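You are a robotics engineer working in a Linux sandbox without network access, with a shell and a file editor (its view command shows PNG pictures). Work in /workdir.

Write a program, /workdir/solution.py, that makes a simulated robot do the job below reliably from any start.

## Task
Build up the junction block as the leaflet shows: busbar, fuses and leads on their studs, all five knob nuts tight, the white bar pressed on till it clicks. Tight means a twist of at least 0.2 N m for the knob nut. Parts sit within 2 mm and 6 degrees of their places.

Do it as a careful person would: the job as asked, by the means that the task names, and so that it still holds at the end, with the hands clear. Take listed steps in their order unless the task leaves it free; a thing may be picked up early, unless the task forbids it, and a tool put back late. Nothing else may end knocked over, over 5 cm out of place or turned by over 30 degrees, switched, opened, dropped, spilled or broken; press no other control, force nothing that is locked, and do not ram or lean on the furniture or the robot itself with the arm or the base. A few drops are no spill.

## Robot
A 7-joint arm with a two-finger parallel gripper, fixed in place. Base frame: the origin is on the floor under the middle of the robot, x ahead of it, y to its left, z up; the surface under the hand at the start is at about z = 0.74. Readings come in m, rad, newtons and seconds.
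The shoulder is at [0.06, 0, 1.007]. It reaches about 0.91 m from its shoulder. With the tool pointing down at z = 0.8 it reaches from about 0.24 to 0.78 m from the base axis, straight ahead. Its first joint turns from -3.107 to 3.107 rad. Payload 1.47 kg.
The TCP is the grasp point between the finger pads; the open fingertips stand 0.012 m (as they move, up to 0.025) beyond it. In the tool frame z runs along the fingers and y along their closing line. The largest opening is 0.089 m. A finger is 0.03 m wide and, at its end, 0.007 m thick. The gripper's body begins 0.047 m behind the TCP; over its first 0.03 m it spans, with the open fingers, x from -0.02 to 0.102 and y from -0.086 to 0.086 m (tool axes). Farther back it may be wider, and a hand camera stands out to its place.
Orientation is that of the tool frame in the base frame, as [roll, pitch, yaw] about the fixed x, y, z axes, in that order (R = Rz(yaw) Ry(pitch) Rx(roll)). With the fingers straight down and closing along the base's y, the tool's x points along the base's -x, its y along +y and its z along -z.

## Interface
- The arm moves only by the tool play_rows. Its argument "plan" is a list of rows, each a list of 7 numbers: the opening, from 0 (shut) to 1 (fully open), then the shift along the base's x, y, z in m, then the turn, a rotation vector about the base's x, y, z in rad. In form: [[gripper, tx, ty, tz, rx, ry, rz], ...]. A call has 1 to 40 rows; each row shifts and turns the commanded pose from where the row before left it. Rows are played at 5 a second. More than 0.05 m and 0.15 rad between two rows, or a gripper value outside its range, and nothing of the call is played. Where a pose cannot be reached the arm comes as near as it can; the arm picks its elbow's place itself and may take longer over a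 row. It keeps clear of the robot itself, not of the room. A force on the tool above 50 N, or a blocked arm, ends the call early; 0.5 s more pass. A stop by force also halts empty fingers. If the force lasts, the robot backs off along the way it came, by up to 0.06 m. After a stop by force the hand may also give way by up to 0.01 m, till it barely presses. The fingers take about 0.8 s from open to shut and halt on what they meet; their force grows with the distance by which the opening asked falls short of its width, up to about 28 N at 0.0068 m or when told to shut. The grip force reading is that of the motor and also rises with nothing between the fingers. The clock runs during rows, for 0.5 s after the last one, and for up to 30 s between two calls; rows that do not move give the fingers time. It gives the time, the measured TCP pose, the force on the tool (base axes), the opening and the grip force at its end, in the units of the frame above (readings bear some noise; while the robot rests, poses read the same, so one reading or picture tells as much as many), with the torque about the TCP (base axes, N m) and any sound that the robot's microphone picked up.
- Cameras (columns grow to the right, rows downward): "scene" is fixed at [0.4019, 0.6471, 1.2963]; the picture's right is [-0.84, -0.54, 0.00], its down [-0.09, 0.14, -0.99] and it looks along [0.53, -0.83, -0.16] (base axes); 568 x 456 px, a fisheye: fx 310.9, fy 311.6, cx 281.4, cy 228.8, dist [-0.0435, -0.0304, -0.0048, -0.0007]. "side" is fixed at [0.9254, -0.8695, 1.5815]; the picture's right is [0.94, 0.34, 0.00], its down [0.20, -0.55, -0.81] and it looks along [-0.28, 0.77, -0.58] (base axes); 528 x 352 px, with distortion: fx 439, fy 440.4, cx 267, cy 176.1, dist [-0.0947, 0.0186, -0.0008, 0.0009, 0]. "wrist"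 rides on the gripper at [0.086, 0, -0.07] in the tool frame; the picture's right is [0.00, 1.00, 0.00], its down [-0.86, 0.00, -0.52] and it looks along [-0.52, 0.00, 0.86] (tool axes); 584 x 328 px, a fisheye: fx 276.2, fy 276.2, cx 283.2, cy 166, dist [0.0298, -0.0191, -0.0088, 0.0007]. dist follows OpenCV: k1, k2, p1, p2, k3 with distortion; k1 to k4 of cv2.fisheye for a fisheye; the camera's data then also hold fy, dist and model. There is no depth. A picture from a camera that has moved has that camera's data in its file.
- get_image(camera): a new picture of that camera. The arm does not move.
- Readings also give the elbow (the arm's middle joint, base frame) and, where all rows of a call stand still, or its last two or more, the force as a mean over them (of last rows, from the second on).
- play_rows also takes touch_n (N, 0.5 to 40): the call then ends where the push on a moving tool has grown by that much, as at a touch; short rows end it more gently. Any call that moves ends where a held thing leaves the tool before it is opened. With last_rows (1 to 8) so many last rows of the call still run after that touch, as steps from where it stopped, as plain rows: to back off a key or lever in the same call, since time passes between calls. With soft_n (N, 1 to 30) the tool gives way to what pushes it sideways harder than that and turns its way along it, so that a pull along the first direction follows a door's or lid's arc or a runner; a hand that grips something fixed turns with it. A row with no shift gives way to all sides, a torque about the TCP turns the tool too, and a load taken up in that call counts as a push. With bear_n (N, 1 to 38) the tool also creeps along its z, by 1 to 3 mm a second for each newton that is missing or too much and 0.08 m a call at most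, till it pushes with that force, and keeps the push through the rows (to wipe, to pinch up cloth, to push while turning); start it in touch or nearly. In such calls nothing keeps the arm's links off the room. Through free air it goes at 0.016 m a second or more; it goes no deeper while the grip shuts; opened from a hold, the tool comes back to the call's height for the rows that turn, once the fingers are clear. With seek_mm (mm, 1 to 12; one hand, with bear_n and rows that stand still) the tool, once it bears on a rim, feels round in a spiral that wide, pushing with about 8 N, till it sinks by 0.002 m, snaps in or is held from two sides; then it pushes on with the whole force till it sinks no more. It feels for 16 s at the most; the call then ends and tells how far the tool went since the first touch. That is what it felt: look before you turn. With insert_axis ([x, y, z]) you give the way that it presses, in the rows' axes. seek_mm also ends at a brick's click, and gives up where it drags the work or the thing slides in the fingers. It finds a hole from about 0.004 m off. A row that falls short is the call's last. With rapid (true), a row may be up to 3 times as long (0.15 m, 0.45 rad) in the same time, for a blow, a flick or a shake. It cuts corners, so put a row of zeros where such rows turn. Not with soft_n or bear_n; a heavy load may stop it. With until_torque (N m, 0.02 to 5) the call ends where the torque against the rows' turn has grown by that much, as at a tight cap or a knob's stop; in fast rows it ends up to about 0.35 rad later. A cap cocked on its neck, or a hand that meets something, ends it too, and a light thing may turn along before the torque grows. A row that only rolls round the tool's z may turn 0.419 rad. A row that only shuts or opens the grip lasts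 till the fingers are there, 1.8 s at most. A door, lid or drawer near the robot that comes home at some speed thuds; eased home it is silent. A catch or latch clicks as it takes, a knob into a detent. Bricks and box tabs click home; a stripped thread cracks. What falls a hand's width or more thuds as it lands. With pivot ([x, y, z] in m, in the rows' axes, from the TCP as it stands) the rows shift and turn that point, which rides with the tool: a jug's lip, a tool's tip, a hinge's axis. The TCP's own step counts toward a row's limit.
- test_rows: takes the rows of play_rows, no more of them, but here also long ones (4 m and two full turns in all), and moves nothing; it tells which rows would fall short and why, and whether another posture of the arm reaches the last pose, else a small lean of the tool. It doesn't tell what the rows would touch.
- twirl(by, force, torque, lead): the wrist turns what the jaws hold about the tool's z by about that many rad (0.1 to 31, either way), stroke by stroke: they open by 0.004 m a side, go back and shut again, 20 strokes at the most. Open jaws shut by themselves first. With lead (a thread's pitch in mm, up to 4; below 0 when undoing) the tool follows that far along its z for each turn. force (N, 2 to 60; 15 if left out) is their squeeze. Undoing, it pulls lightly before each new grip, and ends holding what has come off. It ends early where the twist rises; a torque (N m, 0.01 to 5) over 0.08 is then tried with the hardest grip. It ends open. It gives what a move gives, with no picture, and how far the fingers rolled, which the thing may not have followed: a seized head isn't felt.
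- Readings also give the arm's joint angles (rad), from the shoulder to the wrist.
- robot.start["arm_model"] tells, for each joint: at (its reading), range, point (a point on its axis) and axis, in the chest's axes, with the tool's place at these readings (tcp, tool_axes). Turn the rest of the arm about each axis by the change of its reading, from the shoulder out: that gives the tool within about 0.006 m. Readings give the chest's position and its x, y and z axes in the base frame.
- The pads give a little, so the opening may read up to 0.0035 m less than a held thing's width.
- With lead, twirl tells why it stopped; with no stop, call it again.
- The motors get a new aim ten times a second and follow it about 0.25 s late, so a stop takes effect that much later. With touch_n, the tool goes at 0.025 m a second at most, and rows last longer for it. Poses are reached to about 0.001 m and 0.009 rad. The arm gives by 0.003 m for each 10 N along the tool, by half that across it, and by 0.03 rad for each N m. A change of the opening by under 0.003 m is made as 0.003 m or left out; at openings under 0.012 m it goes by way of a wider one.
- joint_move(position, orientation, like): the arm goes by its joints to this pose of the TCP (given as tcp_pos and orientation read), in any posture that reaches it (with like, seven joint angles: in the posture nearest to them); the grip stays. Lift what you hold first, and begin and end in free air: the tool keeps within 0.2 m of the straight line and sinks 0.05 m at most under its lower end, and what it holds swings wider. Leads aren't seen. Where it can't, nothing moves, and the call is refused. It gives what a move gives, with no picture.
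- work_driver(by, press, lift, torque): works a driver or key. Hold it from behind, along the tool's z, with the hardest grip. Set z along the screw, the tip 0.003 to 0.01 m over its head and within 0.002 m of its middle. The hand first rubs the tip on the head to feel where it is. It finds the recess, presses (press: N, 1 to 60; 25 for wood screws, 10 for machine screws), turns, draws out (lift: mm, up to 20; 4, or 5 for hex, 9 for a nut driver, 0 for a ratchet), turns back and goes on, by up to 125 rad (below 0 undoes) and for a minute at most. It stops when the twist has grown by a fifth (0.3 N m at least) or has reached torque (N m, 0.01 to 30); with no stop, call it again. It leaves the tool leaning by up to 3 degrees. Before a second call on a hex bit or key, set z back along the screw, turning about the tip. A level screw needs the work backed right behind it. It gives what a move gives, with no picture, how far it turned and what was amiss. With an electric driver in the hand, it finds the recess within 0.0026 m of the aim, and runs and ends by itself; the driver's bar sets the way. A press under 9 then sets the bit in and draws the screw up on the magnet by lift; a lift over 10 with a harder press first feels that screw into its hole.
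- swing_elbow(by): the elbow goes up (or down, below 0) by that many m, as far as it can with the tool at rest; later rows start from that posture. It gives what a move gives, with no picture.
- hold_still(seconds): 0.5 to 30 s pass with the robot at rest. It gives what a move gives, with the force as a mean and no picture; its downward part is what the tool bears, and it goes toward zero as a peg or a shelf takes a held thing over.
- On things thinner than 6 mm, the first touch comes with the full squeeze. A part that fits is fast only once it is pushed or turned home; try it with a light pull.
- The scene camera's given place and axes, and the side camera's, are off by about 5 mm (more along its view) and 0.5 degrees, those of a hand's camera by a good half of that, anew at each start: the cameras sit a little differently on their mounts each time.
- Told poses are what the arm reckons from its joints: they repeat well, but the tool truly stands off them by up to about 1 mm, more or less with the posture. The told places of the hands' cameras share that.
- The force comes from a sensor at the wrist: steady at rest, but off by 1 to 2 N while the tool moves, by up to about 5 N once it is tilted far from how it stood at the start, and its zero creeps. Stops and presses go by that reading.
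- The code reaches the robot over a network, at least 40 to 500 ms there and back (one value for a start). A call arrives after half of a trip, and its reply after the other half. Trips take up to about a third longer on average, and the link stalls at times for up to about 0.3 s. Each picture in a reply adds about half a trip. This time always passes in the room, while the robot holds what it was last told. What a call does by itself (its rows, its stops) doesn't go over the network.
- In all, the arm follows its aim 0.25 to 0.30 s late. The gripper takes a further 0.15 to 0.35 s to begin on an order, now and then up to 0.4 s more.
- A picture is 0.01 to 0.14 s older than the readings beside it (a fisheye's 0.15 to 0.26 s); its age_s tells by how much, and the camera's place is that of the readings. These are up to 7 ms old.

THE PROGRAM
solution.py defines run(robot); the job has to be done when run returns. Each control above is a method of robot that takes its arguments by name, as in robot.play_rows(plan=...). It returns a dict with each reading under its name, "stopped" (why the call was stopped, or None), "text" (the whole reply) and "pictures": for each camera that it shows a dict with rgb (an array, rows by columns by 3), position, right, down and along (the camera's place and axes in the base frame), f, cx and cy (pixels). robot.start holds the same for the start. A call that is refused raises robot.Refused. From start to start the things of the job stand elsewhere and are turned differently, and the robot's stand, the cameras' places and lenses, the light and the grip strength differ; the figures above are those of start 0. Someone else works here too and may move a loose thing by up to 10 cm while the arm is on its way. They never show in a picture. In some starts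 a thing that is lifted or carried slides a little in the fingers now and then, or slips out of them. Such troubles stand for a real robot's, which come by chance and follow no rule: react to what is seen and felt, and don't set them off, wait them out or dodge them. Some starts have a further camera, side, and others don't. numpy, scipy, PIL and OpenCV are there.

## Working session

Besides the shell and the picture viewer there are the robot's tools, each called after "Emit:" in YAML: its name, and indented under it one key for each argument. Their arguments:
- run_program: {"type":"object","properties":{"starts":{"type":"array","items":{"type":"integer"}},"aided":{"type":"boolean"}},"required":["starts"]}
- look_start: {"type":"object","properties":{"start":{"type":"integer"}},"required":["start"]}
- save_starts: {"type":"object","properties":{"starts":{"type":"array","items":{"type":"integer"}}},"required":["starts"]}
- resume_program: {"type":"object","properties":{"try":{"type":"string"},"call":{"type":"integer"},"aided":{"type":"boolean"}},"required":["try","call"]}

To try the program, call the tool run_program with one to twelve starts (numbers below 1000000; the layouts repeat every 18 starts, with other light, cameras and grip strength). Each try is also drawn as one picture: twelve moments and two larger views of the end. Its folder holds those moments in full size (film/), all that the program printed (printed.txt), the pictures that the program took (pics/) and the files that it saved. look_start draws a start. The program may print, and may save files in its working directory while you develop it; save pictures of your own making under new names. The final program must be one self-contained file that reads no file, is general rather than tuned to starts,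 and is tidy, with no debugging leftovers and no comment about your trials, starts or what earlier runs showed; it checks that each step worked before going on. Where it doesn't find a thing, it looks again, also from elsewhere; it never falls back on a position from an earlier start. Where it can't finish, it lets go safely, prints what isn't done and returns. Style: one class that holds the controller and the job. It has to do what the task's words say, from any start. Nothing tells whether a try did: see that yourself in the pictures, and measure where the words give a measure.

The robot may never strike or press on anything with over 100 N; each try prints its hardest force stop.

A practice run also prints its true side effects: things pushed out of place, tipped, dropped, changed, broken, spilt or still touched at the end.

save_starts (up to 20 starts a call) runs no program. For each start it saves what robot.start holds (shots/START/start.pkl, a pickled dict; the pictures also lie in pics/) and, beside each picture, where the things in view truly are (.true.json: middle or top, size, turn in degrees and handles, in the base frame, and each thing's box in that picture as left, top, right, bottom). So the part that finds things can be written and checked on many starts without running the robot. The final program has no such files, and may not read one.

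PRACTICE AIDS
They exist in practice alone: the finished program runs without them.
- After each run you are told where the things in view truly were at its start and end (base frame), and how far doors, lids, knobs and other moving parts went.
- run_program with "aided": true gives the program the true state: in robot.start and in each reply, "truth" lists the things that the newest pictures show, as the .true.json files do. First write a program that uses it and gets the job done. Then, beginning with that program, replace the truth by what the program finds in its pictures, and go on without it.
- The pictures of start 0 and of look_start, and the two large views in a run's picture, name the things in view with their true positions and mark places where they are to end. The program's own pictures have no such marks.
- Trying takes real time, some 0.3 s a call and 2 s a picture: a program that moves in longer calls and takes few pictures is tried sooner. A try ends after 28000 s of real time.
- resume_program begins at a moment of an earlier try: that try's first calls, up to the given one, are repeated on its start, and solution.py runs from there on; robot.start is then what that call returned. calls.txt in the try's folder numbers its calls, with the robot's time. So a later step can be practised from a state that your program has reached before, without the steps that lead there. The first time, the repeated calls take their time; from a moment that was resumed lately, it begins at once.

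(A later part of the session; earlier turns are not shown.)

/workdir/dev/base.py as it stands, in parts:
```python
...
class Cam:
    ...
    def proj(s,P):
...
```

```bash
cd /workdir && cat dev/fit.py && cat dev/e2.py && cat dev/sheet.py dev/mk.sh
```

```text
import sys; sys.path.insert(0,'/workdir/dev')
from base import *
from types import SimpleNamespace as NS
from scipy.optimize import least_squares
def prism(lo,hi,hole=False):
    lo=np.array(lo,float);hi=np.array(hi,float);n=len(lo);i=np.arange(n);j=(i+1)%n
    V=np.vstack([lo,hi]); c=V.mean(0)
    N=np.vstack([np.cross(lo[j]-lo[i],hi[i]-lo[i]),[np.cross(lo[1]-lo[0],lo[2]-lo[1])],[np.cross(hi[1]-hi[0],hi[2]-hi[1])]])
    N/=np.linalg.norm(N,axis=1)[:,None]; P=np.vstack([lo,lo[:1],hi[:1]]); N*=np.sign(((P-c)*N).sum(1))[:,None]
    E=np.vstack([np.c_[i,j,i,i*0+n],np.c_[i+n,j+n,i,i*0+n+1],np.c_[j,j+n,i,j]])
    return NS(V=V,N=N,d=(N*P).sum(1),E=E,hole=hole)
def box(x0,x1,y0,y1,z0,z1):
    q=[(x0,y0),(x1,y0),(x1,y1),(x0,y1)]
    return prism([(a,b,z0) for a,b in q],[(a,b,z1) for a,b in q])
def cyl(x,y,z0,z1,r,r1=None,n=24,hole=False,ph=0):
    a=np.arange(n)*2*np.pi/n+ph; r1=r if r1 is None else r1
    return prism(np.c_[x+r*np.cos(a),y+r*np.sin(a),a*0+z0],np.c_[x+r1*np.cos(a),y+r1*np.sin(a),a*0+z1],hole)
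def rod(x0,x1,z,r,n=24):
    a=np.arange(n)*2*np.pi/n
    return prism(np.c_[a*0+x0,r*np.cos(a),z+r*np.sin(a)],np.c_[a*0+x1,r*np.cos(a),z+r*np.sin(a)])
def span(s,P,eye):
    a=P@s.N.T-s.d; b=(eye-P)@s.N.T; b=np.where(abs(b)<1e-12,1e-12,b); t=-a/b
    return np.where(b<0,t,-9).max(1),np.where(b>0,t,9).min(1)
def samples(S,eye,step=1.5):
    out=[]
    for k,s in enumerate(S):
        f=s.N@eye>s.d; f1,f2=f[s.E[:,2]],f[s.E[:,3]]; sharp=(s.N[s.E[:,2]]*s.N[s.E[:,3]]).sum(1)<0.75
        use=(sharp&(f1|f2))|(f1!=f2)
        if s.hole: use=sharp
        for a,b,_,_ in s.E[use]:
            m=max(1,int(np.linalg.norm(s.V[a]-s.V[b])/step))
            out+=[(k,a,b,(i+.5)/m) for i in range(m)]
    o=np.array(out); P,T=pts(S,o); D=np.linalg.norm(eye-P,axis=1); ok=np.ones(len(P),bool)
    H=[span(s,P,eye) for s in S if s.hole]
    for s in S:
        if s.hole: continue
        a,b=span(s,P,eye); a=np.maximum(a,0); hid=(b-a)*D>0.15
        for ha,hb in H: hid&=~(((ha-a)*D<0.15)&((b-hb)*D<0.15))
        ok&=~hid
    return o[ok]
def pts(S,o):
    off=np.cumsum([0]+[len(s.V) for s in S]);V=np.vstack([s.V for s in S]);k=off[o[:,0].astype(int)]
    A=V[k+o[:,1].astype(int)];B=V[k+o[:,2].astype(int)];T=B-A
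    return A+T*o[:,3:],T/np.linalg.norm(T,axis=1)[:,None]
def fingermask(C):
    m=np.zeros(C.rgb.shape[:2],np.uint8)
    for sg in (0,1):
        q=np.array([(165,212),(178,212),(198,240),(198,328),(60,328),(125,275)])
        if sg: q=np.c_[574-q[:,0],q[:,1]]
        cv2.fillPoly(m,[q],1)
    return cv2.dilate(m,np.ones((9,9)))>0
GAM=[1]
def measure(C,uv,n,L,mask=None,thr=4):
    if not hasattr(C,'img'): C.img=cv2.GaussianBlur(C.rgb.astype(np.float32),(0,0),0.5)
    s=np.arange(-L-1,L+1.01,0.5); t=np.c_[-n[:,1],n[:,0]]; pr=0
    for w in(-1,0,1):
        m=(uv[:,None]+s[None,:,None]*n[:,None]+w*t[:,None]).astype(np.float32)
        pr=pr+cv2.remap(C.img,m[...,0],m[...,1],cv2.INTER_CUBIC)/3
    g=np.linalg.norm(pr[:,2:]-pr[:,:-2],axis=2); s=s[1:-1]
    pk=(g[:,1:-1]>=g[:,:-2])&(g[:,1:-1]>g[:,2:]); sc=np.where(pk,g[:,1:-1]*np.exp(-.5*(s[1:-1]/L*1.2)**2),0)
    i=sc.argmax(1)+1; r=np.arange(len(uv)); a,b,c=g[r,i-1],g[r,i],g[r,i+1]
    o=s[i]+0.5*0.5*(a-c)/np.minimum(a-2*b+c,-1e-6)
    if GAM[0]!=1:
        pl=np.maximum(pr,0)**GAM[0]; gl=np.linalg.norm(pl[:,2:]-pl[:,:-2],axis=2)
        j=i.copy()
        for _ in range(2):
            j=np.clip(j+np.where(gl[r,j+1]>gl[r,j],1,np.where(gl[r,j-1]>gl[r,j],-1,0)),1,len(s)-2)
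        a2,b2,c2=gl[r,j-1],gl[r,j],gl[r,j+1]
        o=s[j]+np.clip(0.25*(a2-c2)/np.minimum(a2-2*b2+c2,-1e-6),-.3,.3)
    h,w=C.img.shape[:2]; ok=(sc.max(1)>0)&(b>thr)&(uv[:,0]>4)&(uv[:,0]<w-5)&(uv[:,1]>4)&(uv[:,1]<h-5)
    if mask is not None: ok&=~mask[np.clip(uv[:,1].astype(int),0,h-1),np.clip(uv[:,0].astype(int),0,w-1)]
    return uv+o[:,None]*n,np.minimum(b/15,1)*ok
def corr(C,c):
    import copy
    D=copy.copy(C); D.pos=C.pos+C.R.T@c[:3]*1e-3; D.R=Rot.from_rotvec(c[3:6]*1e-2).as_matrix()@C.R
    if len(c)>6: D.fx=C.fx+c[6]; D.fy=C.fy+c[6]; D.cx=C.cx+c[7]; D.cy=C.cy+c[8]
    return D
def T(P,pose): return (P@Rot.from_rotvec([pose[4]*.01,pose[5]*.01,0]).as_matrix().T@rz(pose[3]*.01).T+pose[:3])*1e-3
def fitall(build,par,free,pose,pfree,cams,cal,cfree,Ls=(6,4,3,2,2,1.5),vsig=0.25,step=2,mask=True):
    par=dict(par);pose=np.array(pose,float);cal=np.array(cal,float);vo=np.zeros((len(cams),3))
    for L in Ls:
        S=build(NS(**par));obs=[]
        for C0,o in zip(cams,vo):
            C=corr(C0,cal);C.pos=C.pos+o*1e-3
            Rm=rz(pose[3]*.01)@Rot.from_rotvec([pose[4]*.01,pose[5]*.01,0]).as_matrix()
            sm=samples(S,Rm.T@(C.pos*1e3-pose[:3]),step);P,Tn=pts(S,sm);uv=C.proj(T(P,pose));t=C.proj(T(P+Tn*.1,pose))-uv;t/=np.linalg.norm(t,axis=1)[:,None];n=np.c_[-t[:,1],t[:,0]]
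            q,w=measure(C,uv,n,L,fingermask(C) if mask else None);k=w>0;obs.append((sm[k],q[k],n[k],w[k]))
        def un(x):
            p=dict(par);p.update(zip(free,x));x=x[len(free):];ps=pose.copy();ps[pfree]=x[:len(pfree)];x=x[len(pfree):];c=cal.copy();c[cfree]=x[:len(cfree)]
            return p,ps,c,x[len(cfree):].reshape(-1,3)
        x0=np.r_[[par[k] for k in free],pose[pfree],cal[cfree],vo.ravel()]
        cache={}
        def res(x):
            p,ps,c,v=un(x);key=tuple(x[:len(free)])
            if key not in cache:
                S=build(NS(**p));cache[key]=[pts(S,o[0])[0] for o in obs]
            r=[]
            for C0,o,P,(sm,q,n,w) in zip(cams,v,cache[key],obs):
                C=corr(C0,c);C.pos=C.pos+o*1e-3;r.append(((C.proj(T(P,ps))-q)*n).sum(1))
            return np.concatenate(r)
        W=np.concatenate([o[3] for o in obs]);x=x0.copy()
        r0=res(x);J=np.array([(res(x+e*1e-3)-r0)/1e-3 for e in np.eye(len(x))]).T
        pri=np.r_[np.full(len(x)-vo.size,0.3),np.full(vo.size,3/vsig**2)];dx=np.zeros(len(x));tgt=np.r_[x0[:len(x)-vo.size],np.zeros(vo.size)]
        for _ in range(8):
            r=r0+J@dx;w=W/(1+(r/(0.25*L))**2)**2
            dx=-np.linalg.solve(J.T@(J*w[:,None])+np.diag(pri),J.T@(w*r0)+pri*(x0-tgt))
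        par,pose,cal,vo=un(x0+dx)
    print('med',np.median(abs(r)).round(3),'pose',pose.round(2),'cal',cal.round(2));print({k:round(float(v),2) for k,v in par.items()})
    return par,pose,cal,vo
def draw(C,S,pose,sc=3,pad=12,step=1):
    Rm=rz(pose[3]*.01)@Rot.from_rotvec([pose[4]*.01,pose[5]*.01,0]).as_matrix()
    P,_=pts(S,samples(S,Rm.T@(C.pos*1e3-pose[:3]),step));uv=C.proj(T(P,pose))
    im=cv2.resize((255*(C.rgb[:,:,::-1]/255.)**.7).astype(np.uint8),None,fx=sc,fy=sc,interpolation=cv2.INTER_CUBIC)
    for u,v in (uv+.5)*sc-.5: cv2.circle(im,(int(round(u)),int(round(v))),0,(255,0,255),-1)
    lo=np.maximum((uv.min(0)-pad)*sc,0).astype(int);hi=((uv.max(0)+pad)*sc).astype(int)
    return im[lo[1]:hi[1],lo[0]:hi[0]][::-1,::-1]
def tile(ims,name='/workdir/v/a.png',W=1700):
    rows=[[]];w=0
    for im in ims:
        if w+im.shape[1]>W and rows[-1]: rows.append([]);w=0
        rows[-1].append(im[:,:W]);w+=im.shape[1]
    out=[]
    for r in rows:
        h=max(i.shape[0] for i in r);row=np.hstack([np.pad(i,((0,h-i.shape[0]),(0,0),(0,0))) for i in r]);out.append(row)
    w=max(r.shape[1] for r in out)
    cv2.imwrite(name,np.vstack([np.pad(r,((0,0),(0,w-r.shape[1]),(0,0))) for r in out]))
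def frus(x0,x1,y0,y1,z0,z1,a,b):
    q=lambda c,z:[(x0+c,y0+c,z),(x1-c,y0+c,z),(x1-c,y1-c,z),(x0+c,y1-c,z)]
    return prism(q(a,z0),q(b,z1))
def cbox(x0,x1,y0,y1,z0,z1,c,bot=True):
    y0,y1=min(y0,y1),max(y0,y1)
    return [box(x0,x1,y0,y1,z0+c*bot,z1-c),frus(x0,x1,y0,y1,z1-c,z1,0,c)]+([frus(x0,x1,y0,y1,z0,z0+c,c,0)] if bot else [])
def run(robot):
    A=Arm(robot); pi=np.pi; d=np.radians
    def show(tag,r):
        print(tag,'t',r['t'],'p',r['tcp_pos'],'o',r['orientation'],'F',r.get('mean force',r['ft_force']),'T',r['ft_torque'],'w',r['grip_width'],r['grasp_force'],(r['stopped'] or '')[:60],[l for l in r['text'].split('\n') if l.split(':')[0] not in ('t','tcp_pos','orientation','ft_force','mean force','ft_torque','grip_width','grasp_force','joint angles','elbow','chest position','chest axes') and not l.startswith(('joints allow','stopped'))])
    def settle(p,R):
        for i in range(3):
            A.sync(); e=(np.array(p)-A.p)*1e3; w=Rot.from_matrix(R@A.R.T).as_rotvec()
            print('   err',e.round(2),(w*1e3).round(1))
            if np.abs(e).max()<0.2 and np.abs(w).max()<0.002 or i==2: break
            A.move(p,R,still=1)
    def pick(x,y,tip,h,w):
        R=down(h); p=np.array([x,y,740+25.3+tip])*1e-3
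        A.go(p+[0,0,.03],R,g=(w+14)/88.8,zs=0.89); settle(p+[0,0,.03],R)
        show('down',A.move(p,v=.005,touch_n=4)); show('grip',A.move(g=0,still=1)); A.sync()
        show('lift',A.move(A.p+[0,0,.03],v=.015,still=2)); A.look('held')
    def place(x,y,tip,h,w,hover=22,touch=4):
        R=down(h); p=np.array([595.25+x,-0.8+y,740+25.3+tip])*1e-3
        A.go(p+[0,0,hover*1e-3],R,zs=0.87); settle(p+[0,0,hover*1e-3],R); A.look('hover')
        show('ins',A.move(p-[0,0,.001],v=.002,touch_n=touch)); print('   gap',A.last['tcp_pos'][2]*1e3-p[2]*1e3); A.sync(); A.look('in')
    def release(w):
        show('open',A.move(g=(w+8)/88.8,still=1)); A.sync(); A.move(A.p+[0,0,.04],v=.015,still=2); A.look('done')
    pick(545.75,-252.88,15.5,d(84),20); place(0,0,41,d(90),20); release(20)
    pick(353.63,-177.3,5.5,d(168.75),19); place(-25.5,55,40.2+5.5,pi,19); release(19)
    a=d(173.65); pick(400.55-44*np.cos(a),341.56-44*np.sin(a),1.5,a-pi+d(0),13); place(-51-44,55,45+1.5,pi,13); release(13)
    pick(368,-88,15,pi,27); place(0,55,45+15,pi,27,hover=15)
    for i in range(4):
        r=A.call('twirl',by=20,force=15,lead=1.25,torque=0.3); show('twirl',r); A.sync(); A.look('tw')
        if 'twist' in r['text'] and 'rose' in r['text']: break
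    A.g=A.last['grip_width']/.0888; release(30)
    pick(654.75,168.9,3,d(85),16); place(-136,0,59.5+3,d(90),16,hover=16,touch=5)
    for f in (10,20,30):
        show('bear',A.move(still=8,bear_n=f))
    A.sync(); release(16)
    A.save()
import sys,pickle,cv2,numpy as np
# sheet.py log.pkl cols scale rot idx...
L=pickle.load(open(sys.argv[1],'rb')); cols=int(sys.argv[2]); sc=float(sys.argv[3]); rot=int(sys.argv[4])
ims=[]
for i in sys.argv[5:]:
    e=L[int(i)]; im=e['pic']['rgb'][:,:,::-1]
    if rot: im=im[::-1,::-1]
    im=(255*(im/255.)**0.8).astype(np.uint8)
    im=cv2.resize(im,None,fx=sc,fy=sc,interpolation=cv2.INTER_CUBIC); cv2.putText(im,i+' '+e['tag'],(5,20),0,.6,(0,255,255),2); ims.append(im)
while len(ims)%cols: ims.append(np.zeros_like(ims[0]))
cv2.imwrite('/workdir/v/a.png',np.vstack([np.hstack(ims[i:i+cols]) for i in range(0,len(ims),cols)]))
#!/bin/bash
cat /workdir/dev/base.py "$@" > /workdir/solution.py
```

Emit:
run_program:
  starts: [19,20,21,22,24,25,26,27]
  aided: true

```text
start 19: the program ran to its end; ended at 23 s after 14 calls; force stops 0; side effects: none; picture: runs/007_start19/film.png
truly, at the start (base frame, m): copper busbar middle [0.345, -0.449, 0.759], turned -133.0 degrees; yellow strip fuse middle [0.378, -0.115, 0.747], turned 156.0 degrees; blue strip fuse middle [0.144, -0.429, 0.747], turned -85.0 degrees; red battery lead middle [0.839, -0.022, 0.746], turned -102.0 degrees; yellow battery lead middle [0.579, -0.04, 0.746], turned -152.0 degrees; blue battery lead middle [0.65, 0.091, 0.746], turned 69.0 degrees; knob nut middle [0.468, -0.445, 0.754], turned -177.0 degrees; knob nut middle [0.349, -0.268, 0.754], turned -134.0 degrees; knob nut middle [0.195, -0.27, 0.754], turned 169.0 degrees;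 knob nut middle [0.615, -0.331, 0.754], turned 172.0 degrees; knob nut middle [0.301, -0.19, 0.754], turned -67.0 degrees; white clamp bar middle [0.717, -0.195, 0.747], turned 71.0 degrees
truly, at the end (base frame, m): copper busbar middle [0.345, -0.449, 0.759], turned -133.0 degrees; yellow strip fuse middle [0.378, -0.115, 0.747], turned 156.0 degrees; blue strip fuse middle [0.144, -0.429, 0.747], turned -85.0 degrees; red battery lead middle [0.839, -0.022, 0.746], turned -102.0 degrees; yellow battery lead middle [0.579, -0.04, 0.746], turned -152.0 degrees; blue battery lead middle [0.65, 0.091, 0.746], turned 69.0 degrees; knob nut middle [0.468, -0.445, 0.754], turned -177.0 degrees; knob nut middle [0.349, -0.268, 0.754], turned -134.0 degrees; knob nut middle [0.195, -0.27, 0.754], turned 169.0 degrees; knob nut middle [0.615, -0.331, 0.754], turned 172.0 degrees; knob nut middle [0.301, -0.19, 0.754], turned -67.0 degrees; white clamp bar middle [0.717, -0.195, 0.747], turned 71.0 degrees; green strip fuse middle [0.226, -0.339, 0.747], turned -135.0 degrees; nut board middle [0.326, -0.431, 0.749], turned -133.0 degrees
23.0 [-0.41, -1.044, -0.773, 2.702, -1.414, 0.656, 0.976]

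start 20: the program ran to its end; ended at 28 s after 14 calls; force stops 0; side effects: none; picture: runs/007_start20/film.png
truly, at the start (base frame, m): copper busbar middle [0.405, -0.523, 0.759], turned -141.0 degrees; yellow strip fuse middle [0.192, -0.591, 0.747], turned -2.0 degrees; blue strip fuse middle [0.49, -0.06, 0.747], turned -33.0 degrees; red battery lead middle [0.841, 0.111, 0.746], turned -16.0 degrees; yellow battery lead middle [0.705, -0.037, 0.746], turned -178.0 degrees; blue battery lead middle [0.647, -0.319, 0.746], turned -48.0 degrees; knob nut middle [0.48, -0.376, 0.754], turned 12.0 degrees; knob nut middle [0.298, -0.289, 0.754], turned 38.0 degrees; knob nut middle [0.198, -0.377, 0.754], turned 106.0 degrees; knob nut middle [0.324, -0.138, 0.754], turned 140.0 degrees; knob nut middle [0.428, -0.413, 0.762], turned -85.0 degrees; white clamp bar middle [0.861, -0.165, 0.747], turned 164.0 degrees; nut board middle [0.389, -0.502, 0.749], turned -141.0 degrees; green strip fuse middle [0.226, -0.339, 0.747], turned -135.0 degrees; leaflet middle [0.734, -0.445, 0.873], turned -131.0 degrees
truly, at the end (base frame, m): copper busbar middle [0.405, -0.523, 0.759], turned -141.0 degrees; yellow strip fuse middle [0.192, -0.591, 0.747], turned -2.0 degrees; blue strip fuse middle [0.49, -0.06, 0.747], turned -33.0 degrees; red battery lead middle [0.841, 0.111, 0.746], turned -16.0 degrees; yellow battery lead middle [0.705, -0.037, 0.746], turned -178.0 degrees; blue battery lead middle [0.647, -0.319, 0.746], turned -48.0 degrees; knob nut middle [0.48, -0.376, 0.754], turned 12.0 degrees; knob nut middle [0.298, -0.289, 0.754], turned 38.0 degrees; knob nut middle [0.198, -0.377, 0.754], turned 106.0 degrees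; knob nut middle [0.324, -0.138, 0.754], turned 140.0 degrees; knob nut middle [0.428, -0.413, 0.762], turned -85.0 degrees; white clamp bar middle [0.861, -0.165, 0.747], turned 164.0 degrees
26.8 [1.148, -0.747, 0.18, 2.82, 0.431, 0.131, -0.318]

start 21: the program ran to its end; ended at 23 s after 14 calls; force stops 0; side effects: none; picture: runs/007_start21/film.png
truly, at the start (base frame, m): copper busbar middle [0.345, -0.664, 0.759], turned -162.0 degrees; yellow strip fuse middle [0.322, -0.462, 0.747], turned 144.0 degrees; blue strip fuse middle [0.377, -0.402, 0.747], turned -166.0 degrees; red battery lead middle [0.566, -0.173, 0.746], turned -89.0 degrees; yellow battery lead middle [0.704, -0.25, 0.746], turned -47.0 degrees; blue battery lead middle [0.716, -0.074, 0.746], turned -55.0 degrees; knob nut middle [0.428, -0.261, 0.754], turned -175.0 degrees; knob nut middle [0.4, -0.343, 0.754], turned -133.0 degrees; knob nut middle [0.13, -0.577, 0.754], turned 25.0 degrees; knob nut middle [0.408, -0.482, 0.754], turned 106.0 degrees; knob nut middle [0.658, -0.5, 0.754], turned 56.0 degrees; white clamp bar middle [0.778, -0.351, 0.747], turned -127.0 degrees; green strip fuse middle [0.262, -0.516, 0.747], turned -135.0 degrees
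truly, at the end (base frame, m): copper busbar middle [0.345, -0.664, 0.759], turned -162.0 degrees; yellow strip fuse middle [0.322, -0.462, 0.747], turned 144.0 degrees; blue strip fuse middle [0.377, -0.402, 0.747], turned -166.0 degrees; red battery lead middle [0.566, -0.173, 0.746], turned -89.0 degrees; yellow battery lead middle [0.704, -0.25, 0.746], turned -47.0 degrees; blue battery lead middle [0.716, -0.074, 0.746], turned -55.0 degrees; knob nut middle [0.428, -0.261, 0.754], turned -175.0 degrees; knob nut middle [0.4, -0.343, 0.754], turned -133.0 degrees; knob nut middle [0.13, -0.577, 0.754], turned 25.0 degrees; knob nut middle [0.408, -0.482, 0.754], turned 106.0 degrees; knob nut middle [0.658, -0.5, 0.754], turned 56.0 degrees; white clamp bar middle [0.778, -0.351, 0.747], turned -127.0 degrees
22.4 [1.415, -0.749, -0.248, 2.806, -0.583, 0.148, 0.429]

start 22: the program ran to its end; ended at 22 s after 14 calls; force stops 0; side effects: none; picture: runs/007_start22/film.png
truly, at the start (base frame, m): copper busbar middle [0.367, -0.551, 0.759], turned -135.0 degrees; yellow strip fuse middle [0.236, -0.355, 0.747], turned 112.0 degrees; blue strip fuse middle [0.319, -0.28, 0.747], turned 53.0 degrees; red battery lead middle [0.608, -0.158, 0.746], turned -129.0 degrees; yellow battery lead middle [0.718, -0.119, 0.746], turned 66.0 degrees; blue battery lead middle [0.765, 0.022, 0.746], turned -111.0 degrees; knob nut middle [0.65, -0.467, 0.754], turned -134.0 degrees; knob nut middle [0.547, -0.503, 0.754], turned -158.0 degrees; knob nut middle [0.274, -0.67, 0.754], turned -169.0 degrees; knob nut middle [0.318, -0.372, 0.754], turned -141.0 degrees; knob nut middle [0.48, -0.519, 0.754], turned -79.0 degrees; white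 clamp bar middle [0.815, -0.258, 0.747], turned -130.0 degrees; green strip fuse middle [0.262, -0.445, 0.747], turned -135.0 degrees; nut board middle [0.348, -0.532, 0.749], turned -135.0 degrees
truly, at the end (base frame, m): copper busbar middle [0.367, -0.551, 0.759], turned -135.0 degrees; yellow strip fuse middle [0.236, -0.355, 0.747], turned 112.0 degrees; blue strip fuse middle [0.319, -0.28, 0.747], turned 53.0 degrees; red battery lead middle [0.608, -0.158, 0.746], turned -129.0 degrees; yellow battery lead middle [0.718, -0.119, 0.746], turned 66.0 degrees; blue battery lead middle [0.765, 0.022, 0.746], turned -111.0 degrees; knob nut middle [0.65, -0.467, 0.754], turned -134.0 degrees; knob nut middle [0.547, -0.503, 0.754], turned -158.0 degrees; knob nut middle [0.274, -0.67, 0.754], turned -169.0 degrees; knob nut middle [0.318, -0.372, 0.754], turned -141.0 degrees; knob nut middle [0.48, -0.519, 0.754], turned -79.0 degrees; white clamp bar middle [0.815, -0.258, 0.747], turned -130.0 degrees
21.4 [1.15, -0.749, 0.178, 2.824, 0.426, 0.126, -0.314]

start 24: the program ran to its end; ended at 28 s after 14 calls; force stops 0; side effects: none; picture: runs/007_start24/film.png
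truly, at the start (base frame, m): copper busbar middle [0.546, -0.252, 0.759], turned -96.0 degrees; yellow strip fuse middle [0.354, -0.177, 0.747], turned 79.0 degrees; blue strip fuse middle [0.461, -0.51, 0.747], turned 42.0 degrees; red battery lead middle [0.498, 0.44, 0.746], turned 98.0 degrees; yellow battery lead middle [0.406, 0.155, 0.746], turned 154.0 degrees; blue battery lead middle [0.463, 0.335, 0.746], turned 84.0 degrees; knob nut middle [0.63, -0.16, 0.754], turned -132.0 degrees; knob nut middle [0.653, -0.063, 0.754], turned 130.0 degrees; knob nut middle [0.306, -0.362, 0.754], turned -172.0 degrees; knob nut middle [0.653, -0.26, 0.754], turned 81.0 degrees; knob nut middle [0.368, -0.088, 0.754], turned -73.0 degrees; white clamp bar middle [0.654, 0.169, 0.747], turned 85.0 degrees; green strip fuse middle [0.4, -0.28, 0.747], turned -90.0 degrees; nut board middle [0.52, -0.249, 0.749], turned -96.0 degrees
truly, at the end (base frame, m): copper busbar middle [0.546, -0.252, 0.759], turned -96.0 degrees; yellow strip fuse middle [0.354, -0.177, 0.747], turned 79.0 degrees; blue strip fuse middle [0.461, -0.51, 0.747], turned 42.0 degrees; red battery lead middle [0.498, 0.44, 0.746], turned 98.0 degrees; yellow battery lead middle [0.406, 0.155, 0.746], turned 154.0 degrees; blue battery lead middle [0.463, 0.335, 0.746], turned 84.0 degrees; knob nut middle [0.63, -0.16, 0.754], turned -132.0 degrees; knob nut middle [0.653, -0.063, 0.754], turned 130.0 degrees; knob nut middle [0.306, -0.362, 0.754], turned -172.0 degrees; knob nut middle [0.653, -0.26, 0.754], turned 81.0 degrees; knob nut middle [0.368, -0.088, 0.754], turned -73.0 degrees; white clamp bar middle [0.654, 0.169, 0.747], turned 85.0 degrees
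27.4 [1.154, -0.745, 0.175, 2.826, 0.421, 0.124, -0.307]

start 25: the program ran to its end; ended at 28 s after 15 calls; force stops 0; side effects: none; picture: runs/007_start25/film.png
truly, at the start (base frame, m): copper busbar middle [0.367, -0.48, 0.759], turned -135.0 degrees; yellow strip fuse middle [0.253, -0.621, 0.747], turned -51.0 degrees; blue strip fuse middle [0.528, -0.463, 0.747], turned 6.0 degrees; red battery lead middle [0.852, 0.013, 0.746], turned -155.0 degrees; yellow battery lead middle [0.463, -0.068, 0.746], turned 123.0 degrees; blue battery lead middle [0.796, -0.24, 0.746], turned -60.0 degrees; knob nut middle [0.175, -0.421, 0.754], turned -44.0 degrees; knob nut middle [0.284, -0.304, 0.754], turned 166.0 degrees; knob nut middle [0.235, -0.571, 0.754], turned -98.0 degrees; knob nut middle [0.371, -0.248, 0.754], turned -73.0 degrees; knob nut middle [0.431, -0.351, 0.754], turned 15.0 degrees; white clamp bar middle [0.654, -0.094, 0.747], turned 148.0 degrees
truly, at the end (base frame, m): copper busbar middle [0.367, -0.48, 0.759], turned -135.0 degrees; yellow strip fuse middle [0.253, -0.621, 0.747], turned -51.0 degrees; blue strip fuse middle [0.528, -0.463, 0.747], turned 6.0 degrees; red battery lead middle [0.852, 0.013, 0.746], turned -155.0 degrees; yellow battery lead middle [0.463, -0.068, 0.746], turned 123.0 degrees; blue battery lead middle [0.796, -0.24, 0.746], turned -60.0 degrees; knob nut middle [0.175, -0.421, 0.754], turned -44.0 degrees; knob nut middle [0.284, -0.304, 0.754], turned 166.0 degrees; knob nut middle [0.235, -0.571, 0.754], turned -98.0 degrees; knob nut middle [0.371, -0.248, 0.754], turned -73.0 degrees; knob nut middle [0.431, -0.351, 0.754], turned 15.0 degrees; white clamp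 bar middle [0.654, -0.094, 0.747], turned 148.0 degrees
27.3 [1.424, -0.749, -0.262, 2.81, -0.581, 0.148, 0.414]

start 26: the program ran to its end; ended at 21 s after 14 calls; force stops 0; side effects: none; picture: runs/007_start26/film.png
truly, at the start (base frame, m): copper busbar middle [0.405, -0.444, 0.759], turned -141.0 degrees; yellow strip fuse middle [0.261, -0.586, 0.747], turned -35.0 degrees; blue strip fuse middle [0.497, -0.522, 0.747], turned 146.0 degrees; red battery lead middle [0.78, 0.139, 0.746], turned 74.0 degrees; yellow battery lead middle [0.616, 0.027, 0.746], turned -174.0 degrees; blue battery lead middle [0.727, -0.083, 0.746], turned 65.0 degrees; knob nut middle [0.682, -0.185, 0.762], turned -106.0 degrees; knob nut middle [0.229, -0.422, 0.754], turned 165.0 degrees; knob nut middle [0.506, -0.09, 0.754], turned 93.0 degrees; knob nut middle [0.473, -0.346, 0.757], turned 12.0 degrees; knob nut middle [0.695, -0.343, 0.754], turned -119.0 degrees; white clamp bar middle [0.785, -0.219, 0.747], turned -117.0 degrees; green strip fuse middle [0.297, -0.339, 0.747], turned -135.0 degrees; nut board middle [0.388, -0.423, 0.749], turned -141.0 degrees
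truly, at the end (base frame, m): copper busbar middle [0.405, -0.444, 0.759], turned -141.0 degrees; yellow strip fuse middle [0.261, -0.586, 0.747], turned -35.0 degrees; blue strip fuse middle [0.497, -0.522, 0.747], turned 146.0 degrees; red battery lead middle [0.78, 0.139, 0.746], turned 74.0 degrees; yellow battery lead middle [0.616, 0.027, 0.746], turned -174.0 degrees; blue battery lead middle [0.727, -0.083, 0.746], turned 65.0 degrees; knob nut middle [0.682, -0.185, 0.762], turned -106.0 degrees; knob nut middle [0.229, -0.422, 0.754], turned 165.0 degrees; knob nut middle [0.506, -0.09, 0.754], turned 93.0 degrees; knob nut middle [0.473, -0.346, 0.757], turned 12.0 degrees; knob nut middle [0.695, -0.343, 0.754], turned -119.0 degrees; white clamp bar middle [0.785, -0.219, 0.747], turned -117.0 degrees
20.5 [1.422, -0.75, -0.262, 2.81, -0.604, 0.143, 0.44]

start 27: the program ran to its end; ended at 24 s after 14 calls; force stops 0; side effects: none; picture: runs/007_start27/film.png
truly, at the start (base frame, m): copper busbar middle [0.359, -0.475, 0.759], turned -125.0 degrees; yellow strip fuse middle [0.42, -0.126, 0.747], turned -32.0 degrees; blue strip fuse middle [0.451, -0.532, 0.747], turned 92.0 degrees; red battery lead middle [0.675, -0.058, 0.746], turned -166.0 degrees; yellow battery lead middle [0.485, -0.139, 0.746], turned -52.0 degrees; blue battery lead middle [0.771, 0.076, 0.746], turned 14.0 degrees; knob nut middle [0.23, -0.416, 0.754], turned 98.0 degrees; knob nut middle [0.511, -0.442, 0.754], turned 136.0 degrees; knob nut middle [0.149, -0.376, 0.754], turned -86.0 degrees; knob nut middle [0.386, -0.27, 0.754], turned 94.0 degrees; knob nut middle [0.562, -0.422, 0.754], turned 150.0 degrees; white clamp bar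 middle [0.754, -0.153, 0.747], turned -140.0 degrees
truly, at the end (base frame, m): copper busbar middle [0.359, -0.475, 0.759], turned -125.0 degrees; yellow strip fuse middle [0.42, -0.126, 0.747], turned -32.0 degrees; blue strip fuse middle [0.451, -0.532, 0.747], turned 92.0 degrees; red battery lead middle [0.675, -0.058, 0.746], turned -166.0 degrees; yellow battery lead middle [0.485, -0.139, 0.746], turned -52.0 degrees; blue battery lead middle [0.771, 0.076, 0.746], turned 14.0 degrees; knob nut middle [0.23, -0.416, 0.754], turned 98.0 degrees; knob nut middle [0.511, -0.442, 0.754], turned 136.0 degrees; knob nut middle [0.149, -0.376, 0.754], turned -86.0 degrees; knob nut middle [0.386, -0.27, 0.754], turned 94.0 degrees; knob nut middle [0.562, -0.422, 0.754], turned 150.0 degrees; white clamp bar middle [0.754, -0.153, 0.747], turned -140.0 degrees; green strip fuse middle [0.262, -0.375, 0.747], turned -135.0 degrees; nut board middle [0.338, -0.46, 0.749], turned -125.0 degrees
23.9 [-1.41, -0.745, 0.248, 2.813, 0.565, 0.133, -0.405]
```

Emit:
run_program:
  starts: [28,29,30,31,32,33,34,35]
  aided: true

```text
start 28: the program ran to its end; ended at 22 s after 14 calls; force stops 0; side effects: none; picture: runs/008_start28/film.png
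truly, at the start (base frame, m): copper busbar middle [0.423, -0.516, 0.759], turned -130.0 degrees; yellow strip fuse middle [0.152, -0.486, 0.747], turned 129.0 degrees; blue strip fuse middle [0.353, -0.232, 0.747], turned 49.0 degrees; red battery lead middle [0.537, -0.046, 0.746], turned -24.0 degrees; yellow battery lead middle [0.841, 0.058, 0.746], turned 44.0 degrees; blue battery lead middle [0.756, -0.052, 0.746], turned 48.0 degrees; knob nut middle [0.401, -0.347, 0.754], turned -157.0 degrees; knob nut middle [0.213, -0.411, 0.754], turned 58.0 degrees; knob nut middle [0.171, -0.553, 0.754], turned 43.0 degrees; knob nut middle [0.405, -0.472, 0.762], turned 154.0 degrees; knob nut middle [0.338, -0.361, 0.754], turned -107.0 degrees; white clamp bar middle [0.885, -0.158, 0.747], turned -106.0 degrees; green strip fuse middle [0.262, -0.375, 0.747], turned -135.0 degrees; nut board middle [0.402, -0.499, 0.749], turned -130.0 degrees
truly, at the end (base frame, m): copper busbar middle [0.423, -0.516, 0.759], turned -130.0 degrees; yellow strip fuse middle [0.152, -0.486, 0.747], turned 129.0 degrees; blue strip fuse middle [0.353, -0.232, 0.747], turned 49.0 degrees; red battery lead middle [0.537, -0.046, 0.746], turned -24.0 degrees; yellow battery lead middle [0.841, 0.058, 0.746], turned 44.0 degrees; blue battery lead middle [0.756, -0.052, 0.746], turned 48.0 degrees; knob nut middle [0.401, -0.347, 0.754], turned -157.0 degrees; knob nut middle [0.213, -0.411, 0.754], turned 58.0 degrees; knob nut middle [0.171, -0.553, 0.754], turned 43.0 degrees; knob nut middle [0.405, -0.472, 0.762], turned 154.0 degrees; knob nut middle [0.338, -0.361, 0.754], turned -107.0 degrees; white clamp bar middle [0.885, -0.158, 0.747], turned -106.0 degrees
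21.6 [1.426, -0.75, -0.262, 2.81, -0.583, 0.147, 0.415]

start 29: the program ran to its end; ended at 25 s after 15 calls; force stops 0; side effects: none; picture: runs/008_start29/film.png
truly, at the start (base frame, m): copper busbar middle [0.384, -0.44, 0.759], turned -133.0 degrees; yellow strip fuse middle [0.208, -0.398, 0.747], turned 26.0 degrees; blue strip fuse middle [0.364, -0.189, 0.747], turned -16.0 degrees; red battery lead middle [0.608, -0.013, 0.746], turned -135.0 degrees; yellow battery lead middle [0.739, 0.022, 0.746], turned 46.0 degrees; blue battery lead middle [0.903, -0.113, 0.746], turned -87.0 degrees; knob nut middle [0.64, -0.373, 0.754], turned 160.0 degrees; knob nut middle [0.501, -0.411, 0.754], turned -108.0 degrees; knob nut middle [0.395, -0.521, 0.754], turned -84.0 degrees; knob nut middle [0.217, -0.527, 0.754], turned -6.0 degrees; knob nut middle [0.444, -0.136, 0.754], turned -57.0 degrees; white clamp bar middle [0.91, 0.083, 0.747], turned 126.0 degrees
truly, at the end (base frame, m): copper busbar middle [0.384, -0.44, 0.759], turned -133.0 degrees; yellow strip fuse middle [0.208, -0.398, 0.747], turned 26.0 degrees; blue strip fuse middle [0.364, -0.189, 0.747], turned -16.0 degrees; red battery lead middle [0.608, -0.013, 0.746], turned -135.0 degrees; yellow battery lead middle [0.739, 0.022, 0.746], turned 46.0 degrees; blue battery lead middle [0.903, -0.113, 0.746], turned -87.0 degrees; knob nut middle [0.64, -0.373, 0.754], turned 160.0 degrees; knob nut middle [0.501, -0.411, 0.754], turned -108.0 degrees; knob nut middle [0.395, -0.521, 0.754], turned -84.0 degrees; knob nut middle [0.217, -0.527, 0.754], turned -6.0 degrees; knob nut middle [0.444, -0.136, 0.754], turned -57.0 degrees; white clamp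 bar middle [0.91, 0.083, 0.747], turned 126.0 degrees
24.9 [1.41, -0.747, -0.248, 2.817, -0.572, 0.134, 0.414]

start 30: the program ran to its end; ended at 23 s after 14 calls; force stops 0; side effects: none; picture: runs/008_start30/film.png
truly, at the start (base frame, m): copper busbar middle [0.294, -0.52, 0.759], turned -134.0 degrees; yellow strip fuse middle [0.08, -0.636, 0.747], turned -96.0 degrees; blue strip fuse middle [0.265, -0.262, 0.747], turned -149.0 degrees; red battery lead middle [0.718, -0.102, 0.746], turned -103.0 degrees; yellow battery lead middle [0.402, -0.185, 0.746], turned -91.0 degrees; blue battery lead middle [0.632, -0.368, 0.746], turned -22.0 degrees; knob nut middle [0.262, -0.363, 0.754], turned -163.0 degrees; knob nut middle [0.471, -0.538, 0.754], turned -144.0 degrees; knob nut middle [0.325, -0.618, 0.754], turned -48.0 degrees; knob nut middle [0.429, -0.508, 0.754], turned 97.0 degrees; knob nut middle [0.211, -0.674, 0.754], turned -14.0 degrees; white clamp bar middle [0.698, -0.227, 0.747], turned -38.0 degrees; green strip fuse middle [0.191, -0.445, 0.747], turned -135.0 degrees; nut board middle [0.275, -0.502, 0.749], turned -134.0 degrees
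truly, at the end (base frame, m): copper busbar middle [0.294, -0.52, 0.759], turned -134.0 degrees; yellow strip fuse middle [0.08, -0.636, 0.747], turned -96.0 degrees; blue strip fuse middle [0.265, -0.262, 0.747], turned -149.0 degrees; red battery lead middle [0.718, -0.102, 0.746], turned -103.0 degrees; yellow battery lead middle [0.402, -0.185, 0.746], turned -91.0 degrees; blue battery lead middle [0.632, -0.368, 0.746], turned -22.0 degrees; knob nut middle [0.262, -0.363, 0.754], turned -163.0 degrees; knob nut middle [0.471, -0.538, 0.754], turned -144.0 degrees; knob nut middle [0.325, -0.618, 0.754], turned -48.0 degrees; knob nut middle [0.429, -0.508, 0.754], turned 97.0 degrees; knob nut middle [0.211, -0.674, 0.754], turned -14.0 degrees; white clamp bar middle [0.698, -0.227, 0.747], turned -38.0 degrees
22.6 [1.148, -0.747, 0.18, 2.826, 0.414, 0.124, -0.302]

start 31: the program ran to its end; ended at 26 s after 15 calls; force stops 0; side effects: none; picture: runs/008_start31/film.png
truly, at the start (base frame, m): copper busbar middle [0.438, -0.409, 0.759], turned -135.0 degrees; yellow strip fuse middle [0.561, -0.329, 0.747], turned 48.0 degrees; blue strip fuse middle [0.374, -0.26, 0.747], turned -69.0 degrees; red battery lead middle [0.888, -0.032, 0.746], turned -117.0 degrees; yellow battery lead middle [0.721, -0.044, 0.746], turned 153.0 degrees; blue battery lead middle [0.692, 0.106, 0.746], turned 68.0 degrees; knob nut middle [0.645, -0.373, 0.754], turned 53.0 degrees; knob nut middle [0.336, -0.543, 0.754], turned 125.0 degrees; knob nut middle [0.498, -0.469, 0.754], turned 104.0 degrees; knob nut middle [0.364, -0.313, 0.756], turned -83.0 degrees; knob nut middle [0.423, -0.17, 0.754], turned 70.0 degrees; white clamp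 bar middle [0.56, -0.001, 0.747], turned 86.0 degrees; green strip fuse middle [0.332, -0.304, 0.747], turned -136.0 degrees
truly, at the end (base frame, m): copper busbar middle [0.438, -0.409, 0.759], turned -135.0 degrees; yellow strip fuse middle [0.561, -0.329, 0.747], turned 48.0 degrees; blue strip fuse middle [0.374, -0.26, 0.747], turned -69.0 degrees; red battery lead middle [0.888, -0.032, 0.746], turned -117.0 degrees; yellow battery lead middle [0.721, -0.044, 0.746], turned 153.0 degrees; blue battery lead middle [0.692, 0.106, 0.746], turned 68.0 degrees; knob nut middle [0.645, -0.373, 0.754], turned 53.0 degrees; knob nut middle [0.336, -0.543, 0.754], turned 125.0 degrees; knob nut middle [0.498, -0.469, 0.754], turned 104.0 degrees; knob nut middle [0.364, -0.313, 0.756], turned -83.0 degrees; knob nut middle [0.423, -0.17, 0.754], turned 70.0 degrees; white clamp bar middle [0.56, -0.001, 0.747], turned 86.0 degrees
25.5 [1.433, -0.749, -0.274, 2.806, -0.618, 0.148, 0.447]

start 32: the program ran to its end; ended at 27 s after 14 calls; force stops 0; side effects: none; picture: runs/008_start32/film.png
truly, at the start (base frame, m): copper busbar middle [0.511, -0.028, 0.759], turned -95.0 degrees; yellow strip fuse middle [0.601, 0.08, 0.747], turned -151.0 degrees; blue strip fuse middle [0.411, -0.201, 0.747], turned -149.0 degrees; red battery lead middle [0.456, 0.48, 0.746], turned -89.0 degrees; yellow battery lead middle [0.393, 0.391, 0.746], turned -93.0 degrees; blue battery lead middle [0.601, 0.546, 0.746], turned -73.0 degrees; knob nut middle [0.703, 0.006, 0.754], turned 44.0 degrees; knob nut middle [0.643, 0.312, 0.754], turned 70.0 degrees; knob nut middle [0.626, 0.188, 0.754], turned 62.0 degrees; knob nut middle [0.361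, -0.116, 0.754], turned -154.0 degrees; knob nut middle [0.497, 0.072, 0.762], turned 151.0 degrees; white clamp bar middle [0.369, 0.653, 0.747], turned 10.0 degrees; nut board middle [0.485, -0.025, 0.749], turned -95.0 degrees; green strip fuse middle [0.35, -0.03, 0.747], turned -90.0 degrees
truly, at the end (base frame, m): copper busbar middle [0.511, -0.028, 0.759], turned -95.0 degrees; yellow strip fuse middle [0.601, 0.08, 0.747], turned -151.0 degrees; blue strip fuse middle [0.411, -0.201, 0.747], turned -149.0 degrees; red battery lead middle [0.456, 0.48, 0.746], turned -89.0 degrees; yellow battery lead middle [0.393, 0.391, 0.746], turned -93.0 degrees; blue battery lead middle [0.601, 0.546, 0.746], turned -73.0 degrees; knob nut middle [0.703, 0.006, 0.754], turned 44.0 degrees; knob nut middle [0.643, 0.312, 0.754], turned 70.0 degrees; knob nut middle [0.626, 0.188, 0.754], turned 62.0 degrees; knob nut middle [0.361, -0.116, 0.754], turned -154.0 degrees; knob nut middle [0.497, 0.072, 0.762], turned 151.0 degrees; white clamp bar middle [0.369, 0.653, 0.747], turned 10.0 degrees
26.1 [1.154, -0.744, 0.176, 2.826, 0.417, 0.119, -0.3]

start 33: the program ran to its end; ended at 24 s after 14 calls; force stops 0; side effects: none; picture: runs/008_start33/film.png
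truly, at the start (base frame, m): copper busbar middle [0.385, -0.523, 0.759], turned -137.0 degrees; yellow strip fuse middle [0.188, -0.543, 0.747], turned -93.0 degrees; blue strip fuse middle [0.325, -0.385, 0.747], turned 75.0 degrees; red battery lead middle [0.441, -0.158, 0.746], turned -57.0 degrees; yellow battery lead middle [0.693, -0.21, 0.746], turned 152.0 degrees; blue battery lead middle [0.719, 0.037, 0.746], turned -74.0 degrees; knob nut middle [0.623, -0.506, 0.754], turned 24.0 degrees; knob nut middle [0.298, -0.514, 0.762], turned 22.0 degrees; knob nut middle [0.505, -0.54, 0.754], turned -93.0 degrees; knob nut middle [0.53, -0.463, 0.762], turned 116.0 degrees; knob nut middle [0.385, -0.333, 0.754], turned -92.0 degrees; white clamp bar middle [0.806, -0.274, 0.747], turned -9.0 degrees
truly, at the end (base frame, m): copper busbar middle [0.385, -0.523, 0.759], turned -137.0 degrees; yellow strip fuse middle [0.188, -0.543, 0.747], turned -93.0 degrees; blue strip fuse middle [0.325, -0.385, 0.747], turned 75.0 degrees; red battery lead middle [0.441, -0.158, 0.746], turned -57.0 degrees; yellow battery lead middle [0.693, -0.21, 0.746], turned 152.0 degrees; blue battery lead middle [0.719, 0.037, 0.746], turned -74.0 degrees; knob nut middle [0.623, -0.506, 0.754], turned 24.0 degrees; knob nut middle [0.298, -0.514, 0.762], turned 22.0 degrees; knob nut middle [0.505, -0.54, 0.754], turned -93.0 degrees; knob nut middle [0.53, -0.463, 0.762], turned 116.0 degrees; knob nut middle [0.385, -0.333, 0.754], turned -92.0 degrees; white clamp bar middle [0.806, -0.274, 0.747], turned -9.0 degrees
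23.6 [1.15, -0.745, 0.183, 2.827, 0.431, 0.119, -0.316]

start 34: the program ran to its end; ended at 22 s after 14 calls; force stops 0; side effects: none; picture: runs/008_start34/film.png
truly, at the start (base frame, m): copper busbar middle [0.655, 0.175, 0.759], turned -52.0 degrees; yellow strip fuse middle [0.393, 0.176, 0.747], turned 128.0 degrees; blue strip fuse middle [0.333, 0.261, 0.747], turned -179.0 degrees; red battery lead middle [0.19, 0.509, 0.746], turned 141.0 degrees; yellow battery lead middle [0.31, 0.662, 0.746], turned 5.0 degrees; blue battery lead middle [0.152, 0.68, 0.746], turned 150.0 degrees; knob nut middle [0.685, 0.261, 0.754], turned 91.0 degrees; knob nut middle [0.574, 0.027, 0.754], turned 155.0 degrees; knob nut middle [0.578, 0.361, 0.762], turned 121.0 degrees; knob nut middle [0.554, 0.475, 0.754], turned 163.0 degrees; knob nut middle [0.633, 0.404, 0.754], turned 129.0 degrees; white clamp bar middle [0.229, 0.405, 0.747], turned -105.0 degrees; green strip fuse middle [0.552, 0.085, 0.747], turned -45.0 degrees; nut board middle [0.634, 0.159, 0.749], turned -52.0 degrees
truly, at the end (base frame, m): copper busbar middle [0.655, 0.175, 0.759], turned -52.0 degrees; yellow strip fuse middle [0.393, 0.176, 0.747], turned 128.0 degrees; blue strip fuse middle [0.333, 0.261, 0.747], turned -179.0 degrees; red battery lead middle [0.19, 0.509, 0.746], turned 141.0 degrees; yellow battery lead middle [0.31, 0.662, 0.746], turned 5.0 degrees; blue battery lead middle [0.152, 0.68, 0.746], turned 150.0 degrees; knob nut middle [0.685, 0.261, 0.754], turned 91.0 degrees; knob nut middle [0.574, 0.027, 0.754], turned 155.0 degrees; knob nut middle [0.578, 0.361, 0.762], turned 121.0 degrees; knob nut middle [0.554, 0.475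, 0.754], turned 163.0 degrees; knob nut middle [0.633, 0.404, 0.754], turned 129.0 degrees; white clamp bar middle [0.229, 0.405, 0.747], turned -105.0 degrees
22.3 [-1.415, -0.749, 0.25, 2.808, 0.569, 0.147, -0.415]

start 35: the program ran to its end; ended at 24 s after 14 calls; force stops 0; side effects: none; picture: runs/008_start35/film.png
truly, at the start (base frame, m): copper busbar middle [0.394, -0.402, 0.759], turned -136.0 degrees; yellow strip fuse middle [0.381, -0.087, 0.747], turned -32.0 degrees; blue strip fuse middle [0.294, -0.248, 0.747], turned -164.0 degrees; red battery lead middle [0.846, 0.165, 0.746], turned 40.0 degrees; yellow battery lead middle [0.657, -0.02, 0.746], turned 160.0 degrees; blue battery lead middle [0.473, -0.029, 0.746], turned -102.0 degrees; knob nut middle [0.272, -0.484, 0.754], turned -170.0 degrees; knob nut middle [0.213, -0.436, 0.754], turned -21.0 degrees; knob nut middle [0.371, -0.267, 0.754], turned 33.0 degrees; knob nut middle [0.608, -0.338, 0.754], turned 77.0 degrees; knob nut middle [0.532, -0.37, 0.754], turned -12.0 degrees; white clamp bar middle [0.827, -0.077, 0.747], turned 5.0 degrees; green strip fuse middle [0.262, -0.304, 0.747], turned -135.0 degrees; nut board middle [0.376, -0.383, 0.749], turned -136.0 degrees
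truly, at the end (base frame, m): copper busbar middle [0.394, -0.402, 0.759], turned -136.0 degrees; yellow strip fuse middle [0.381, -0.087, 0.747], turned -32.0 degrees; blue strip fuse middle [0.294, -0.248, 0.747], turned -164.0 degrees; red battery lead middle [0.846, 0.165, 0.746], turned 40.0 degrees; yellow battery lead middle [0.657, -0.02, 0.746], turned 160.0 degrees; blue battery lead middle [0.473, -0.029, 0.746], turned -102.0 degrees; knob nut middle [0.272, -0.484, 0.754], turned -170.0 degrees; knob nut middle [0.213, -0.436, 0.754], turned -21.0 degrees; knob nut middle [0.371, -0.267, 0.754], turned 33.0 degrees; knob nut middle [0.608, -0.338, 0.754], turned 77.0 degrees; knob nut middle [0.532, -0.37, 0.754], turned -12.0 degrees; white clamp bar middle [0.827, -0.077, 0.747], turned 5.0 degrees
23.5 [1.145, -0.747, 0.187, 2.822, 0.422, 0.127, -0.3]
```

```bash
cd /workdir && cat > dev/mos.py <<'EOF'
import sys,glob,json; sys.path.insert(0,'/workdir/dev')
from base import *
def load(n): return pickle.load(open(glob.glob(f'/workdir/runs/00[678]_start{n}/log.pkl')[0],'rb'))
if __name__=='__main__':
  ims=[]
  for n in map(int,sys.argv[1:]):
    L=load(n); res=0.0016
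    xs=np.arange(1.1,-0.1,-res); ys=np.arange(0.9,-0.9,-res); Y,X=np.meshgrid(ys,xs); P=np.stack([X,Y,X*0+0.745],-1)
    out=np.zeros(P.shape,np.uint8); best=np.zeros(X.shape)
    for e in L:
        C=Cam(e['pic']); m=C.proj(P).astype(np.float32); d=P-C.pos; D=np.linalg.norm(d,axis=2)
        ok=(m[...,0]>0)&(m[...,0]<583)&(m[...,1]>0)&(m[...,1]<327)&~((m[...,1]>200)&(abs(m[...,0]-287)>80))
        w=ok*(-d[...,2]/D)/D**2; im=cv2.remap(C.rgb,m[...,0],m[...,1],cv2.INTER_LINEAR)
        k=w>best; out[k]=im[k]; best[k]=w[k]
    out=np.ascontiguousarray(out[:,:,::-1]); cv2.putText(out,str(n),(5,25),0,1,(0,255,255),2); ims.append(out)
  while len(ims)%2: ims.append(ims[0]*0)
  cv2.imwrite('/workdir/v/a.png',np.vstack([np.hstack(ims[i:i+2]) for i in range(0,len(ims),2)]))
EOF
python dev/mos.py 23 26 28 34
```

```text
(no output)
```

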